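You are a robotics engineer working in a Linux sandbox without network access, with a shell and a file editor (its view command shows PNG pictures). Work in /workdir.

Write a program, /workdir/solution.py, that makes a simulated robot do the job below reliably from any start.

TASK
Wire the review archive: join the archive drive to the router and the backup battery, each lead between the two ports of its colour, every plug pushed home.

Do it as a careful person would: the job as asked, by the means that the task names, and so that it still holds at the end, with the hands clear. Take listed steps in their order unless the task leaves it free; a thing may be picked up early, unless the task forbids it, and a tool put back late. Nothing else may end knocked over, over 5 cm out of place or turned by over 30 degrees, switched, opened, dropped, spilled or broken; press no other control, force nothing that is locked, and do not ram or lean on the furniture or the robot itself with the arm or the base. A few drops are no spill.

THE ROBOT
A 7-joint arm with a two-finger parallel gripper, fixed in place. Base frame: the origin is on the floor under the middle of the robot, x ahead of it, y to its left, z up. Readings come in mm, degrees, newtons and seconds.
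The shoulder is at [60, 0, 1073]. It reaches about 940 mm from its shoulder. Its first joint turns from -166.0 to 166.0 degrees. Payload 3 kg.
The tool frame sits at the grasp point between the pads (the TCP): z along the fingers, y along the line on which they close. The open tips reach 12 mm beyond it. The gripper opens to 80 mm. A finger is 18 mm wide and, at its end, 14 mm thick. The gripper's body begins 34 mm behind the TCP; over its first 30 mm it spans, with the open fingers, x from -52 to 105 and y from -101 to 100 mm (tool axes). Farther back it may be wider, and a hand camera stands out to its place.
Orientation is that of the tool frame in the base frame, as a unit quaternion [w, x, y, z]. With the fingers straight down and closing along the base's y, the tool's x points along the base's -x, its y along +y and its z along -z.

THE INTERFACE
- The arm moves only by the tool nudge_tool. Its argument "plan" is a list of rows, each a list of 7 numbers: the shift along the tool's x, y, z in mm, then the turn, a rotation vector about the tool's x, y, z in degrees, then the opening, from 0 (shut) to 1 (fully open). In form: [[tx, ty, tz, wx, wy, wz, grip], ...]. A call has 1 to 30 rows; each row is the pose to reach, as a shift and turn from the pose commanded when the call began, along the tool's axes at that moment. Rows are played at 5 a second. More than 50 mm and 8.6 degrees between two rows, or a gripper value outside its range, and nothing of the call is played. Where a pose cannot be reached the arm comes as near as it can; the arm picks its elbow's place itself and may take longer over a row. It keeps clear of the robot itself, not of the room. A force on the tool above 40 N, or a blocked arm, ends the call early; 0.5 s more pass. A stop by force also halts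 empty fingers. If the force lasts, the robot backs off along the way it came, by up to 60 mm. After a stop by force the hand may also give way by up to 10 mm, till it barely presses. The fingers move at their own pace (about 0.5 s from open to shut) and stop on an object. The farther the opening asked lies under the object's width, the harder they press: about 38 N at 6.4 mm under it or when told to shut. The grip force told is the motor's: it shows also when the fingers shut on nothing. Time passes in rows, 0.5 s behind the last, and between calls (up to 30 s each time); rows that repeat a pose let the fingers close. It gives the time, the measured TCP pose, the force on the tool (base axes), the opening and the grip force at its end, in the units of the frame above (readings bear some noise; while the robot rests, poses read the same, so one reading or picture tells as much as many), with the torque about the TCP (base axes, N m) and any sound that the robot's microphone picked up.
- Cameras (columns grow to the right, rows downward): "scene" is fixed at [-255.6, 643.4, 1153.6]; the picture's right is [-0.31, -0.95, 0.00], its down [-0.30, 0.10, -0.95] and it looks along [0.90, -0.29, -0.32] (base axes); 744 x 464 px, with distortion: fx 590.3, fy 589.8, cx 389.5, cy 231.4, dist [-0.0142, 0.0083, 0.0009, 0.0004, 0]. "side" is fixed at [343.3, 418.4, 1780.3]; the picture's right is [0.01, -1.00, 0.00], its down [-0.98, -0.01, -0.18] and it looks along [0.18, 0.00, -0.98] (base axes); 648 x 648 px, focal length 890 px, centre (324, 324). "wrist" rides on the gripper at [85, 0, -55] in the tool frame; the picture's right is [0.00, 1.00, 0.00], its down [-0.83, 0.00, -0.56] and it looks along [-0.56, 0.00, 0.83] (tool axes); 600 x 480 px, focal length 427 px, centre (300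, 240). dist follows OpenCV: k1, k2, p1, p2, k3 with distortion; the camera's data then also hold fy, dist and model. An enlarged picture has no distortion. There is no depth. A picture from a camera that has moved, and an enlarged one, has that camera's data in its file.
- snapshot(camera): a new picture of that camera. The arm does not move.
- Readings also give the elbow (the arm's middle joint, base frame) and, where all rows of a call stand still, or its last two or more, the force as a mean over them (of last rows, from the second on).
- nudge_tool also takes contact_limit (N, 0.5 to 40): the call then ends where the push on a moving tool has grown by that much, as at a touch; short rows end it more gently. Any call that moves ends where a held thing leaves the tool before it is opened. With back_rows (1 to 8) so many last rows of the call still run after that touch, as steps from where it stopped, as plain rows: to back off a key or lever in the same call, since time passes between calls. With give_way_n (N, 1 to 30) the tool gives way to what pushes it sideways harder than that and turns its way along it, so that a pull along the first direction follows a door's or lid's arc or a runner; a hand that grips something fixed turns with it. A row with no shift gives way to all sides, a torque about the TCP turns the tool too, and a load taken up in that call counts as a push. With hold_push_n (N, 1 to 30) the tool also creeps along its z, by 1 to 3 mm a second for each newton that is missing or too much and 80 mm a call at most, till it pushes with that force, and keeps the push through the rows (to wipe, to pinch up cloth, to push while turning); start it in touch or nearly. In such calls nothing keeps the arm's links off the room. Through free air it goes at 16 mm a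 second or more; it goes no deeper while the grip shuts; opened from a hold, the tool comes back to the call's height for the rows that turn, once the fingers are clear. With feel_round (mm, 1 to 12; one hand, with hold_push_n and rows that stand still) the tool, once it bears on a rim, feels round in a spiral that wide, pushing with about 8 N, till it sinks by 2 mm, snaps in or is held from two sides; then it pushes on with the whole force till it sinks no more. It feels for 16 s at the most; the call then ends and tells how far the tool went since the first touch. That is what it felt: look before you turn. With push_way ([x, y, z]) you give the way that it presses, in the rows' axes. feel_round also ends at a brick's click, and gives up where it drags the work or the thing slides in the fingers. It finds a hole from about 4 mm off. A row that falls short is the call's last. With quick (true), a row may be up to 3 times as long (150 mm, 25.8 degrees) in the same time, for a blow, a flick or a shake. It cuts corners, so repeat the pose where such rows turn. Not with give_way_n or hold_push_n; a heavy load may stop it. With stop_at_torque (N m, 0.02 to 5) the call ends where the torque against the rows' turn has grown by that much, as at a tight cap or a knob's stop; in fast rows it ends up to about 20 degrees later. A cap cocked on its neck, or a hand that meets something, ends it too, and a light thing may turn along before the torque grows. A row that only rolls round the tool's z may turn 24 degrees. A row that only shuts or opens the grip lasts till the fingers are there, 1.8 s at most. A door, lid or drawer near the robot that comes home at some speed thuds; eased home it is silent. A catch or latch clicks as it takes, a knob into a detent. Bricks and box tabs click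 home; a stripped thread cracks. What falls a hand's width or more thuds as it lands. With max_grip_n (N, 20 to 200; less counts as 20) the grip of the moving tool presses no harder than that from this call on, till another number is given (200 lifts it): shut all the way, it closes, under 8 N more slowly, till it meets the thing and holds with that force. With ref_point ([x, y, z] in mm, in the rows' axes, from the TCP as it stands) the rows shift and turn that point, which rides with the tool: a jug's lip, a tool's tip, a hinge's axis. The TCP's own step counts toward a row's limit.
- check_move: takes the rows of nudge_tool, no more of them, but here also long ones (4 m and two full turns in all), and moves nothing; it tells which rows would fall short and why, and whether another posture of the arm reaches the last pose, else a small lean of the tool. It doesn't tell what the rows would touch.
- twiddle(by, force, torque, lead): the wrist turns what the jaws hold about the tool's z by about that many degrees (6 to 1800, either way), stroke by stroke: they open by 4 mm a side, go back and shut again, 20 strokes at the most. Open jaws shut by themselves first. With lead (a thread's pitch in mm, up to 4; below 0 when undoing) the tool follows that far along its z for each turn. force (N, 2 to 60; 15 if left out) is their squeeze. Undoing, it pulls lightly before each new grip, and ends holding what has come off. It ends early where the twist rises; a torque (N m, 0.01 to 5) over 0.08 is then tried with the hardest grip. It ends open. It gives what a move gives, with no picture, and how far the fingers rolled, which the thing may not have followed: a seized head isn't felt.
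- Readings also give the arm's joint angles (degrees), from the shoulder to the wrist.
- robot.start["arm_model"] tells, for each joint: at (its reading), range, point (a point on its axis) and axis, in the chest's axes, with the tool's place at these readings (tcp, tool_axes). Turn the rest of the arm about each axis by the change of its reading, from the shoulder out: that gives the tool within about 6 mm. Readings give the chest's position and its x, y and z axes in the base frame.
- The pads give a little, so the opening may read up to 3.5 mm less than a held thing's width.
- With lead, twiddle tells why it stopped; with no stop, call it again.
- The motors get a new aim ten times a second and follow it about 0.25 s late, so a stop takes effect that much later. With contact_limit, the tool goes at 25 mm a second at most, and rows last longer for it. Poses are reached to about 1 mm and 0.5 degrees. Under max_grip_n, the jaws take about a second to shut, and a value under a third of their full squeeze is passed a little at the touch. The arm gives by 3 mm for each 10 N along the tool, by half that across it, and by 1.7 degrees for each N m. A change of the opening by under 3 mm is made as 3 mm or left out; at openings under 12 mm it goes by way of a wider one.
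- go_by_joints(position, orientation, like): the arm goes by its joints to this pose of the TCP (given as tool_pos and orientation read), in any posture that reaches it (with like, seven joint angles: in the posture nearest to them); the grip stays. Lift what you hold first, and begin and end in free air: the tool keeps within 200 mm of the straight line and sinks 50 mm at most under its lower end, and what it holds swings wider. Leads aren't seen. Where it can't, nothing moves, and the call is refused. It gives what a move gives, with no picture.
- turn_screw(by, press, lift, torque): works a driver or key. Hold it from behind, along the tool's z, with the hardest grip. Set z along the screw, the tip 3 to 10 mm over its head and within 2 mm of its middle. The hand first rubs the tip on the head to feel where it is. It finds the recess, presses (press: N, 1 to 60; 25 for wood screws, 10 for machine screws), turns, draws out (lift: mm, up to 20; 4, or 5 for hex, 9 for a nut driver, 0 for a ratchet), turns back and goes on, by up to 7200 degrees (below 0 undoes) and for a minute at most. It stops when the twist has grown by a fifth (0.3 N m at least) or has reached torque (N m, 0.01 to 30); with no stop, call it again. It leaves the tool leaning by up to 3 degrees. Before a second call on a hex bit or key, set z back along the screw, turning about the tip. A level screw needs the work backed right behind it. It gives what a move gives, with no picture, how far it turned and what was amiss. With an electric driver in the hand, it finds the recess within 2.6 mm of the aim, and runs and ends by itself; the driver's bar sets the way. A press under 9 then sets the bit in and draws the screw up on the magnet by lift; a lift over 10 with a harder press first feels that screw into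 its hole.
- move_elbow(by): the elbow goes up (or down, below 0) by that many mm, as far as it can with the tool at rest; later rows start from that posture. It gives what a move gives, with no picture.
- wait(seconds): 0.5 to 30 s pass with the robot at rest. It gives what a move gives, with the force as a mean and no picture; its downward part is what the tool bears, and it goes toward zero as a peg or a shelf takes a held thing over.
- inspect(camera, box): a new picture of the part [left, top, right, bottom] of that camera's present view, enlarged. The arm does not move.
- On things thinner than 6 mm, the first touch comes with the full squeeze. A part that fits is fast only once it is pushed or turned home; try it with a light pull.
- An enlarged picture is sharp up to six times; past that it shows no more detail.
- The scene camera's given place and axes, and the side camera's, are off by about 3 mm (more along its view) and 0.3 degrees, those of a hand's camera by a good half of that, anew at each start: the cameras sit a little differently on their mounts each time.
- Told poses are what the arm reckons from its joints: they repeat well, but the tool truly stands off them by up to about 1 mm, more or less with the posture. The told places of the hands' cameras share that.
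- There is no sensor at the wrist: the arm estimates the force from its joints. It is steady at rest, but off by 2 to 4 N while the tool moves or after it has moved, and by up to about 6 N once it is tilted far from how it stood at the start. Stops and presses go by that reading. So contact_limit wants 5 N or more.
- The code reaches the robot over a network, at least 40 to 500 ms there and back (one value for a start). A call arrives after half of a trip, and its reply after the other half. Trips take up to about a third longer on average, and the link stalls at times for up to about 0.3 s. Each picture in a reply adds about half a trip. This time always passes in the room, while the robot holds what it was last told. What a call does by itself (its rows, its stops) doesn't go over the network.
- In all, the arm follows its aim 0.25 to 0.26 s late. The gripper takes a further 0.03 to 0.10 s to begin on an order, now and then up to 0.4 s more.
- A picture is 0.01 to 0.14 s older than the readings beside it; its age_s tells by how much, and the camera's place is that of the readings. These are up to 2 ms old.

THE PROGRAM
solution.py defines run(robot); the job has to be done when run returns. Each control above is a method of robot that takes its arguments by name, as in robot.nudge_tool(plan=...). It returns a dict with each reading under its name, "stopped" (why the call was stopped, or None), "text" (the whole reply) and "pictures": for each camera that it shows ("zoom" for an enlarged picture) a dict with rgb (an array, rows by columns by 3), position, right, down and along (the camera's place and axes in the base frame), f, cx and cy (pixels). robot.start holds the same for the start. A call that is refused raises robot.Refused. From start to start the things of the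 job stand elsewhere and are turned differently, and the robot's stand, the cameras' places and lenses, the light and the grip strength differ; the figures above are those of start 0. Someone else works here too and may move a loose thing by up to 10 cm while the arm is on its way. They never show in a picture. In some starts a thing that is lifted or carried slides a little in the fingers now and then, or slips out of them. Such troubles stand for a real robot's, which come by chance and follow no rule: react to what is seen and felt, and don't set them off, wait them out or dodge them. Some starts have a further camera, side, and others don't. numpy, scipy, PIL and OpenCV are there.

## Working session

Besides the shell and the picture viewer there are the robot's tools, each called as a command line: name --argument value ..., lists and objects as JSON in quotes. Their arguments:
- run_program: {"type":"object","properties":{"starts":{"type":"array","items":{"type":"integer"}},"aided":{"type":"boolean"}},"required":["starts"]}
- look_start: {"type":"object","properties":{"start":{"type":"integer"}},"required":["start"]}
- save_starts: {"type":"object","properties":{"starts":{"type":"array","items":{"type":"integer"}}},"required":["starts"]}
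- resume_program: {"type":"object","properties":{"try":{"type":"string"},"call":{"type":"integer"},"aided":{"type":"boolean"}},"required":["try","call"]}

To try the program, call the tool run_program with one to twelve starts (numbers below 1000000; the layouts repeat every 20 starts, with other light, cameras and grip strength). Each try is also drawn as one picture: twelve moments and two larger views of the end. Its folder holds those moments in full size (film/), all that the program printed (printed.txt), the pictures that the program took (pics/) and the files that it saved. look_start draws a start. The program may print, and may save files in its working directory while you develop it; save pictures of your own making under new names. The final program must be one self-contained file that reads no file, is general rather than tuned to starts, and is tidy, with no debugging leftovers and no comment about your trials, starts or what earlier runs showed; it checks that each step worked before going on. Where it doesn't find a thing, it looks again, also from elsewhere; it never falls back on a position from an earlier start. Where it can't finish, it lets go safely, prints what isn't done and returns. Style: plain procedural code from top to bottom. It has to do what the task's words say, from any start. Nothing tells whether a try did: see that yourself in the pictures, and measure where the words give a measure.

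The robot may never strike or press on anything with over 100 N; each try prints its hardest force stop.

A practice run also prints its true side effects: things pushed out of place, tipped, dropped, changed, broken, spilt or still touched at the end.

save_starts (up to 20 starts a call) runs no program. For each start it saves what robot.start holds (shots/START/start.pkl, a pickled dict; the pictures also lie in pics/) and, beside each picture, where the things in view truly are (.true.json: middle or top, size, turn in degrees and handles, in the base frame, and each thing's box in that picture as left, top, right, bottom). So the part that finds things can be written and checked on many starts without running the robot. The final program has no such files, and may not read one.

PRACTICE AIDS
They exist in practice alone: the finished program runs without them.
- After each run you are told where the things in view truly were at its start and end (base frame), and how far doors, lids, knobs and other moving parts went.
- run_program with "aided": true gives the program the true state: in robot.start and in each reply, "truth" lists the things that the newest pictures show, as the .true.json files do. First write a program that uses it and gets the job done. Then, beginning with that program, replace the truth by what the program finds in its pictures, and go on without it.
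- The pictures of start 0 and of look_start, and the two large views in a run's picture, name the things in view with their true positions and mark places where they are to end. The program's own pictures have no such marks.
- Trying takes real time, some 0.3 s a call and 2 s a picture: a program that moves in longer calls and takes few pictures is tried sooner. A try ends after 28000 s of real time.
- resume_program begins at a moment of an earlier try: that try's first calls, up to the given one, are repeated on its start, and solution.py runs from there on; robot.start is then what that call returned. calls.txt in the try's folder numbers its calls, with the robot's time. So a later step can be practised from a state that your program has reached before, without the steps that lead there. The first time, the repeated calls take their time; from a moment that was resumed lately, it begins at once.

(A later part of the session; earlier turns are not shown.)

View /workdir/my/maps.png

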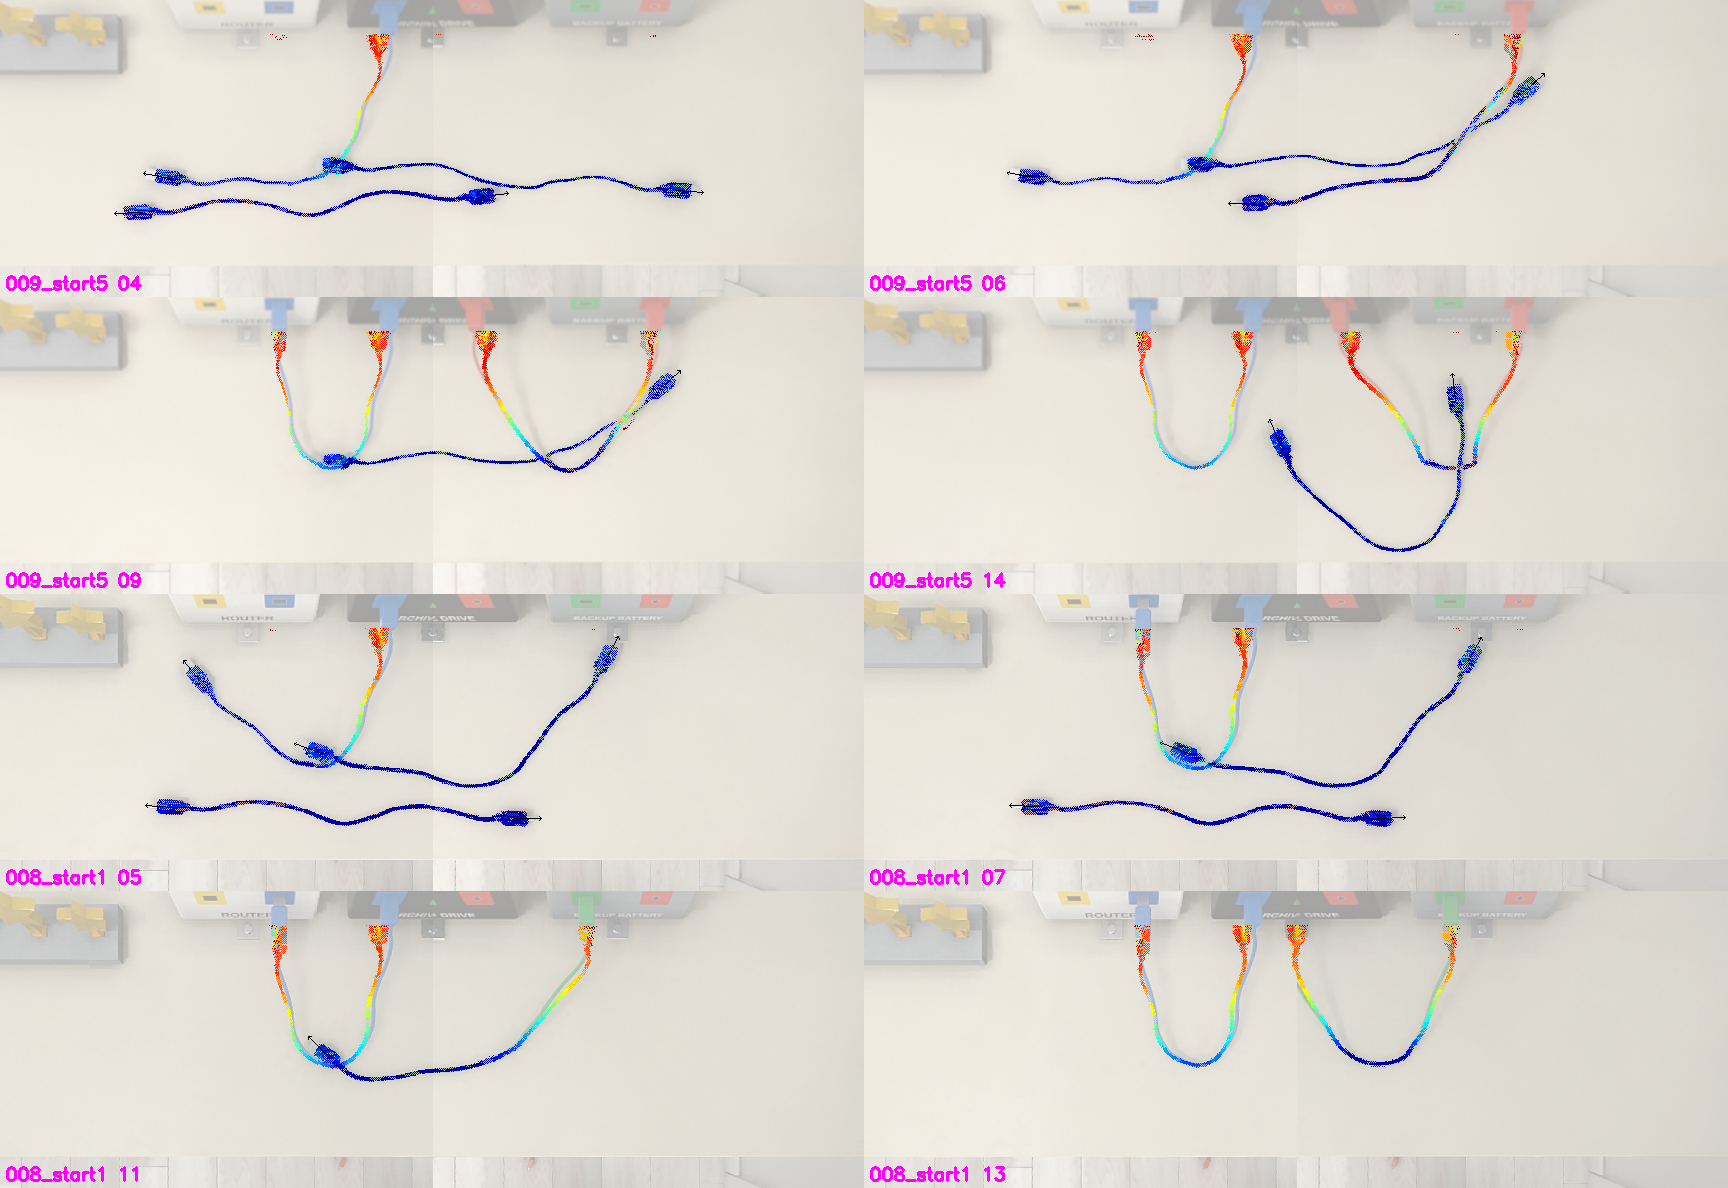

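run_program --starts '[10,11,12,13,14,15,16,17,18,19]'

```text
start 10: the program ran to its end; ended at 42 s after 41 calls; force stops 0; side effects: none; picture: runs/010_start10/film.png
truly, at the start (base frame, mm): blue lead middle [487.0, 386.0, 743.0]; blue plug middle [370.0, 513.0, 746.0], turned 43.0 degrees; blue plug middle [605.0, 260.0, 746.0], turned -137.0 degrees; green lead middle [567.0, 350.0, 743.0]; green plug middle [411.0, 459.0, 747.0], turned 55.0 degrees; green plug middle [721.0, 238.0, 746.0], turned -125.0 degrees; red lead middle [571.0, 216.0, 743.0]; red plug middle [430.0, 345.0, 746.0], turned 47.0 degrees; red plug middle [708.0, 84.0, 746.0], turned -133.0 degrees
truly, at the end (base frame, mm): blue lead middle [487.0, 386.0, 743.0]; blue plug middle [370.0, 513.0, 746.0], turned 43.0 degrees; blue plug middle [605.0, 260.0, 746.0], turned -137.0 degrees; green lead middle [567.0, 350.0, 743.0]; green plug middle [411.0, 459.0, 747.0], turned 55.0 degrees; green plug middle [721.0, 238.0, 746.0], turned -125.0 degrees; red lead middle [571.0, 216.0, 743.0]; red plug middle [430.0, 345.0, 746.0], turned 47.0 degrees; red plug middle [708.0, 84.0, 746.0], turned -133.0 degrees; medium star middle [328.0, 677.0, 779.0], turned -45.0 degrees; large star middle [284.0, 720.0, 790.0], turned -45.0 degrees

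start 11: the program ran to its end; ended at 41 s after 41 calls; force stops 0; side effects: none; picture: runs/010_start11/film.png
truly, at the start (base frame, mm): blue lead middle [320.0, 439.0, 743.0]; blue plug middle [189.0, 551.0, 746.0], turned 48.0 degrees; blue plug middle [458.0, 336.0, 746.0], turned -128.0 degrees; green lead middle [480.0, 312.0, 743.0]; green plug middle [314.0, 406.0, 746.0], turned 59.0 degrees; green plug middle [647.0, 220.0, 746.0], turned -119.0 degrees; red lead middle [201.0, 457.0, 743.0]; red plug middle [117.0, 629.0, 746.0], turned 20.0 degrees; red plug middle [288.0, 287.0, 746.0], turned -154.0 degrees; medium star middle [115.0, 747.0, 779.0], turned -45.0 degrees; large star middle [71.0, 791.0, 790.0], turned -45.0 degrees
truly, at the end (base frame, mm): blue lead middle [320.0, 439.0, 743.0]; blue plug middle [189.0, 551.0, 746.0], turned 48.0 degrees; blue plug middle [458.0, 336.0, 746.0], turned -128.0 degrees; green lead middle [480.0, 312.0, 743.0]; green plug middle [314.0, 406.0, 746.0], turned 59.0 degrees; green plug middle [647.0, 220.0, 746.0], turned -119.0 degrees; red lead middle [201.0, 457.0, 743.0]; red plug middle [117.0, 629.0, 746.0], turned 20.0 degrees; red plug middle [288.0, 287.0, 746.0], turned -154.0 degrees; medium star middle [115.0, 747.0, 779.0], turned -45.0 degrees; large star middle [71.0, 791.0, 790.0], turned -45.0 degrees

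start 12: the program ran to its end; ended at 39 s after 41 calls; force stops 0; side effects: none; picture: runs/010_start12/film.png
truly, at the start (base frame, mm): blue lead middle [451.0, 471.0, 743.0]; blue plug middle [331.0, 595.0, 746.0], turned 44.0 degrees; blue plug middle [572.0, 348.0, 746.0], turned -136.0 degrees; green lead middle [591.0, 276.0, 743.0]; green plug middle [431.0, 378.0, 746.0], turned 57.0 degrees; green plug middle [750.0, 171.0, 746.0], turned -123.0 degrees; red lead middle [485.0, 268.0, 743.0]; red plug middle [367.0, 418.0, 746.0], turned 38.0 degrees; red plug middle [601.0, 116.0, 746.0], turned -142.0 degrees
truly, at the end (base frame, mm): blue lead middle [451.0, 471.0, 743.0]; blue plug middle [331.0, 595.0, 746.0], turned 44.0 degrees; blue plug middle [572.0, 348.0, 746.0], turned -136.0 degrees; green lead middle [591.0, 276.0, 743.0]; green plug middle [431.0, 378.0, 746.0], turned 57.0 degrees; green plug middle [750.0, 171.0, 746.0], turned -123.0 degrees; red lead middle [485.0, 268.0, 743.0]; red plug middle [367.0, 418.0, 746.0], turned 38.0 degrees; red plug middle [601.0, 116.0, 746.0], turned -142.0 degrees; medium star middle [328.0, 677.0, 779.0], turned -45.0 degrees; large star middle [284.0, 720.0, 790.0], turned -45.0 degrees

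start 13: the program ran to its end; ended at 62 s after 41 calls; force stops 0; side effects: none; picture: runs/010_start13/film.png
truly, at the start (base frame, mm): blue lead middle [716.0, 9.0, 743.0]; blue plug middle [712.0, 182.0, 746.0], turned 1.0 degrees; blue plug middle [721.0, -163.0, 746.0], turned -179.0 degrees; green lead middle [684.0, -216.0, 743.0]; green plug middle [654.0, -28.0, 746.0], turned 9.0 degrees; green plug middle [712.0, -404.0, 746.0], turned -171.0 degrees; red lead middle [633.0, 67.0, 743.0]; red plug middle [680.0, 251.0, 746.0], turned -15.0 degrees; red plug middle [582.0, -117.0, 746.0], turned 165.0 degrees
truly, at the end (base frame, mm): blue lead middle [716.0, 9.0, 743.0]; blue plug middle [712.0, 182.0, 746.0], turned 1.0 degrees; blue plug middle [721.0, -163.0, 746.0], turned -179.0 degrees; green lead middle [684.0, -216.0, 743.0]; green plug middle [654.0, -28.0, 746.0], turned 9.0 degrees; green plug middle [712.0, -404.0, 746.0], turned -171.0 degrees; red lead middle [633.0, 67.0, 743.0]; red plug middle [680.0, 251.0, 746.0], turned -15.0 degrees; red plug middle [582.0, -117.0, 746.0], turned 165.0 degrees; medium star middle [760.0, 347.0, 779.0], turned -90.0 degrees; large star middle [760.0, 409.0, 790.0], turned -90.0 degrees

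start 14: the program ran to its end; ended at 42 s after 41 calls; force stops 0; side effects: none; picture: runs/010_start14/film.png
truly, at the start (base frame, mm): blue lead middle [476.0, 468.0, 743.0]; blue plug middle [342.0, 577.0, 746.0], turned 51.0 degrees; blue plug middle [610.0, 360.0, 746.0], turned -129.0 degrees; green lead middle [631.0, 325.0, 743.0]; green plug middle [476.0, 435.0, 746.0], turned 54.0 degrees; green plug middle [785.0, 212.0, 746.0], turned -126.0 degrees; red lead middle [495.0, 387.0, 743.0]; red plug middle [334.0, 490.0, 746.0], turned 57.0 degrees; red plug middle [653.0, 280.0, 746.0], turned -123.0 degrees
truly, at the end (base frame, mm): blue lead middle [476.0, 468.0, 743.0]; blue plug middle [342.0, 577.0, 746.0], turned 51.0 degrees; blue plug middle [610.0, 360.0, 746.0], turned -129.0 degrees; green lead middle [631.0, 325.0, 743.0]; green plug middle [476.0, 435.0, 746.0], turned 54.0 degrees; green plug middle [785.0, 212.0, 746.0], turned -126.0 degrees; red lead middle [495.0, 387.0, 743.0]; red plug middle [334.0, 490.0, 746.0], turned 57.0 degrees; red plug middle [653.0, 280.0, 746.0], turned -123.0 degrees; medium star middle [363.0, 712.0, 779.0], turned -45.0 degrees; large star middle [319.0, 756.0, 790.0], turned -45.0 degrees

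start 15: the program ran to its end; ended at 50 s after 41 calls; force stops 0; side effects: none; picture: runs/010_start15/film.png
truly, at the start (base frame, mm): blue lead middle [495.0, 523.0, 743.0]; blue plug middle [364.0, 635.0, 746.0], turned 50.0 degrees; blue plug middle [627.0, 412.0, 746.0], turned -130.0 degrees; green lead middle [604.0, 345.0, 743.0]; green plug middle [443.0, 447.0, 746.0], turned 57.0 degrees; green plug middle [763.0, 241.0, 746.0], turned -123.0 degrees; red lead middle [489.0, 344.0, 743.0]; red plug middle [352.0, 477.0, 746.0], turned 45.0 degrees; red plug middle [623.0, 208.0, 746.0], turned -135.0 degrees
truly, at the end (base frame, mm): blue lead middle [495.0, 523.0, 743.0]; blue plug middle [364.0, 635.0, 746.0], turned 50.0 degrees; blue plug middle [627.0, 412.0, 746.0], turned -130.0 degrees; green lead middle [604.0, 345.0, 743.0]; green plug middle [443.0, 447.0, 746.0], turned 57.0 degrees; green plug middle [763.0, 241.0, 746.0], turned -123.0 degrees; red lead middle [489.0, 344.0, 743.0]; red plug middle [352.0, 477.0, 746.0], turned 45.0 degrees; red plug middle [623.0, 208.0, 746.0], turned -135.0 degrees; medium star middle [292.0, 783.0, 779.0], turned -45.0 degrees; large star middle [248.0, 827.0, 790.0], turned -45.0 degrees

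start 16: the program ran to its end; ended at 56 s after 39 calls; force stops 0; side effects: none; picture: runs/010_start16/film.png
truly, at the start (base frame, mm): blue lead middle [318.0, 485.0, 743.0]; blue plug middle [186.0, 595.0, 746.0], turned 51.0 degrees; blue plug middle [452.0, 376.0, 746.0], turned -129.0 degrees; green lead middle [515.0, 300.0, 743.0]; green plug middle [369.0, 421.0, 746.0], turned 44.0 degrees; green plug middle [677.0, 202.0, 746.0], turned -117.0 degrees; red lead middle [387.0, 322.0, 743.0]; red plug middle [240.0, 444.0, 746.0], turned 50.0 degrees; red plug middle [533.0, 199.0, 746.0], turned -130.0 degrees
truly, at the end (base frame, mm): blue lead middle [318.0, 485.0, 743.0]; blue plug middle [186.0, 595.0, 746.0], turned 51.0 degrees; blue plug middle [452.0, 376.0, 746.0], turned -129.0 degrees; green lead middle [515.0, 300.0, 743.0]; green plug middle [369.0, 421.0, 746.0], turned 44.0 degrees; green plug middle [677.0, 202.0, 746.0], turned -117.0 degrees; red lead middle [387.0, 322.0, 743.0]; red plug middle [240.0, 444.0, 746.0], turned 50.0 degrees; red plug middle [533.0, 199.0, 746.0], turned -130.0 degrees; medium star middle [151.0, 712.0, 779.0], turned -45.0 degrees

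start 17: the program ran to its end; ended at 46 s after 41 calls; force stops 0; side effects: none; picture: runs/010_start17/film.png
truly, at the start (base frame, mm): blue lead middle [436.0, 487.0, 743.0]; blue plug middle [292.0, 582.0, 746.0], turned 57.0 degrees; blue plug middle [582.0, 394.0, 746.0], turned -123.0 degrees; green lead middle [496.0, 353.0, 743.0]; green plug middle [356.0, 482.0, 746.0], turned 47.0 degrees; green plug middle [634.0, 221.0, 746.0], turned -133.0 degrees; red lead middle [372.0, 378.0, 743.0]; red plug middle [218.0, 491.0, 746.0], turned 53.0 degrees; red plug middle [524.0, 263.0, 746.0], turned -127.0 degrees
truly, at the end (base frame, mm): blue lead middle [436.0, 487.0, 743.0]; blue plug middle [292.0, 582.0, 746.0], turned 57.0 degrees; blue plug middle [582.0, 394.0, 746.0], turned -123.0 degrees; green lead middle [496.0, 353.0, 743.0]; green plug middle [356.0, 482.0, 746.0], turned 47.0 degrees; green plug middle [634.0, 221.0, 746.0], turned -133.0 degrees; red lead middle [372.0, 378.0, 743.0]; red plug middle [218.0, 491.0, 746.0], turned 53.0 degrees; red plug middle [524.0, 263.0, 746.0], turned -127.0 degrees; medium star middle [292.0, 712.0, 779.0], turned -45.0 degrees; large star middle [248.0, 756.0, 790.0], turned -45.0 degrees

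start 18: the program ran to its end; ended at 54 s after 41 calls; force stops 0; side effects: none; picture: runs/010_start18/film.png
truly, at the start (base frame, mm): blue lead middle [415.0, 563.0, 743.0]; blue plug middle [287.0, 679.0, 746.0], turned 48.0 degrees; blue plug middle [545.0, 449.0, 746.0], turned -132.0 degrees; green lead middle [506.0, 368.0, 743.0]; green plug middle [336.0, 455.0, 746.0], turned 62.0 degrees; green plug middle [674.0, 278.0, 746.0], turned -118.0 degrees; red lead middle [435.0, 438.0, 743.0]; red plug middle [264.0, 523.0, 746.0], turned 63.0 degrees; red plug middle [604.0, 349.0, 746.0], turned -117.0 degrees
truly, at the end (base frame, mm): blue lead middle [415.0, 563.0, 743.0]; blue plug middle [287.0, 679.0, 746.0], turned 48.0 degrees; blue plug middle [545.0, 449.0, 746.0], turned -132.0 degrees; green lead middle [506.0, 368.0, 743.0]; green plug middle [336.0, 455.0, 746.0], turned 62.0 degrees; green plug middle [674.0, 278.0, 746.0], turned -118.0 degrees; red lead middle [435.0, 438.0, 743.0]; red plug middle [264.0, 523.0, 746.0], turned 63.0 degrees; red plug middle [604.0, 349.0, 746.0], turned -117.0 degrees; medium star middle [186.0, 818.0, 779.0], turned -45.0 degrees; large star middle [142.0, 862.0, 790.0], turned -45.0 degrees

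start 19: the program ran to its end; ended at 47 s after 41 calls; force stops 0; side effects: none; picture: runs/010_start19/film.png
truly, at the start (base frame, mm): blue lead middle [412.0, 473.0, 743.0]; blue plug middle [290.0, 594.0, 746.0], turned 45.0 degrees; blue plug middle [536.0, 353.0, 746.0], turned -135.0 degrees; green lead middle [446.0, 385.0, 743.0]; green plug middle [293.0, 499.0, 746.0], turned 53.0 degrees; green plug middle [596.0, 268.0, 746.0], turned -127.0 degrees; red lead middle [287.0, 403.0, 743.0]; red plug middle [156.0, 541.0, 746.0], turned 43.0 degrees; red plug middle [415.0, 261.0, 746.0], turned -137.0 degrees
truly, at the end (base frame, mm): blue lead middle [412.0, 473.0, 743.0]; blue plug middle [290.0, 594.0, 746.0], turned 45.0 degrees; blue plug middle [536.0, 353.0, 746.0], turned -135.0 degrees; green lead middle [446.0, 385.0, 743.0]; green plug middle [293.0, 499.0, 746.0], turned 53.0 degrees; green plug middle [596.0, 268.0, 746.0], turned -127.0 degrees; red lead middle [287.0, 403.0, 743.0]; red plug middle [156.0, 541.0, 746.0], turned 43.0 degrees; red plug middle [415.0, 261.0, 746.0], turned -137.0 degrees; medium star middle [186.0, 747.0, 779.0], turned -45.0 degrees; large star middle [142.0, 791.0, 790.0], turned -45.0 degrees
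```

```bash
cd /workdir; for s in 10 11 12 13 14 15 16 17 18 19; do echo "$s $(grep -v mount runs/010_start$s/log.txt | cut -c1-150 | tr '\n' ' ')"; done; grep -h mount runs/010_start1*/log.txt | cut -c1-170; python3 my/draw.py runs/010_start1*/map01.pkl
```

```text
10 MAP 1 t=42 b(-217,105,6)86 b(121,118,6)-93 g(221,51,6)-81 g(-152,114,6)98 r(320,170,6)-89 r(-58,181,6)90 | in:  
11 MAP 1 t=40 b(-173,107,6)91 b(163,69,6)-80 g(15,120,6)103 g(380,17,6)-72 r(-281,102,6)63 r(79,223,6)-108 | in:  
12 MAP 1 t=39 b(34,80,6)-89 b(-304,72,6)86 g(288,81,6)-77 g(-83,157,6)102 r(-156,173,6)78 r(220,224,6)-97 | in:  
13 MAP 1 t=61 b(140,58,6)-87 b(-199,66,6)92 g(382,68,6)-79 g(8,125,6)100 r(96,196,6)-103 r(-270,98,6)72 | in:  
14 MAP 1 t=42 b(-283,129,6)94 b(53,93,6)-85 g(283,75,6)-81 g(-90,135,6)98 r(141,120,6)-77 r(-229,196,6)98 | in:  
15 MAP 1 t=49 b(-209,73,6)94 b(128,46,6)-85 g(-22,151,6)102 g(348,71,6)-77 r(272,193,6)-89 r(-108,193,6)90 | in:  
16 MAP 1 t=56 b(40,45,6)-85 b(-298,77,6)94 g(325,9,6)-73 g(-46,71,6)86 r(-153,145,6)94 r(224,113,6)-85 | in:  
17 MAP 1 t=46 b(58,40,6)-77 b(-272,111,6)102 g(220,125,6)-85 g(-158,136,6)90 r(-262,228,6)98 r(112,173,6)-81 | in:  
18 MAP 1 t=54 b(144,27,7)-84 b(-194,47,7)95 g(-3,169,7)107 g(358,56,7)-72 r(-102,173,7)107 r(258,56,7)-68 | in:  
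19 MAP 1 t=46 b(-182,55,6)91 b(156,51,6)-88 g(261,68,6)-80 g(-114,120,6)99 r(138,201,6)-92 r(-240,188,6)87 | in:  
mount [-1.32 -0.2  -1.6   0.   -0.07  0.15] desk 739.6 yaw 45.1 z [787.7, 787.7, 787.5, 787.6, 787.7, 787.6, 787.5] y [-0.4, -0.1, -0.3, -0.0, 0.3, 0.2, 0.3]
mount [-0.62  0.4   1.2   0.09 -0.11  0.23] desk 740.1 yaw 45.0 z [787.8, 787.8, 788.1, 788.2, 788.1, 788.2, 788.2] y [-0.2, -0.3, 0.2, 0.1, 0.0, -0.1, 0.2]
mount [-1.28  0.7  -2.11 -0.08  0.09  0.1 ] desk 739.2 yaw 45.4 z [787.5, 787.4, 787.2, 787.2, 787.3, 786.7, 787.1] y [-1.1, -0.6, -0.3, -0.1, 0.4, 0.5, 1.3]
mount [-0.4   1.12  1.75  0.16  0.3   0.07] desk 741.4 yaw -0.0 z [789.1, 789.1, 789.5, 789.5, 789.7, 789.4, 789.3] y [-0.9, -0.7, 0.1, 0.3, 0.6, 0.1, 0.5]
mount [ 2.08  0.25 -2.68 -0.12  0.25 -0.14] desk 740.5 yaw 45.1 z [788.8, 788.7, 788.7, 788.5, 788.4, 788.1, 788.4] y [0.8, 0.6, 0.4, -0.1, -0.5, -0.7, -0.4]
mount [ 0.34  0.2  -1.22  0.    0.21  0.12] desk 738.0 yaw 45.1 z [785.8, 785.6, 785.9, 786.1, 786.0, 786.0, 786.3] y [-0.4, -0.8, -0.4, -0.1, 0.1, 0.6, 0.9]
mount [-0.53  1.02  4.82 -0.02 -0.01  0.01] desk 738.9 yaw 45.1 z [786.8, 786.9, 786.9, 786.9, 787.0, 787.0] y [-0.2, -0.0, -0.1, -0.0, 0.1, 0.2]
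mount [ 1.5  -1.25  0.17 -0.12 -0.2  -0.05] desk 740.5 yaw 45.2 z [788.2, 788.2, 788.2, 788.5, 788.6, 788.6, 788.9] y [-0.8, -0.7, -0.3, -0.1, 0.0, 0.3, 1.6]
mount [ 0.26  0.67 -2.51 -0.25 -0.13 -0.01] desk 740.0 yaw 44.8 z [788.0, 788.1, 787.8, 787.7, 787.8, 788.2, 788.3] y [0.5, 0.2, -0.2, -0.3, -0.3, -0.1, 0.0]
mount [-0.41 -0.56 -2.22  0.18  0.09 -0.15] desk 738.5 yaw 44.8 z [786.8, 786.8, 786.7, 786.5, 786.4, 786.4, 786.1] y [1.2, 1.2, 0.4, -0.0, -0.5, -1.0, -1.3]
```

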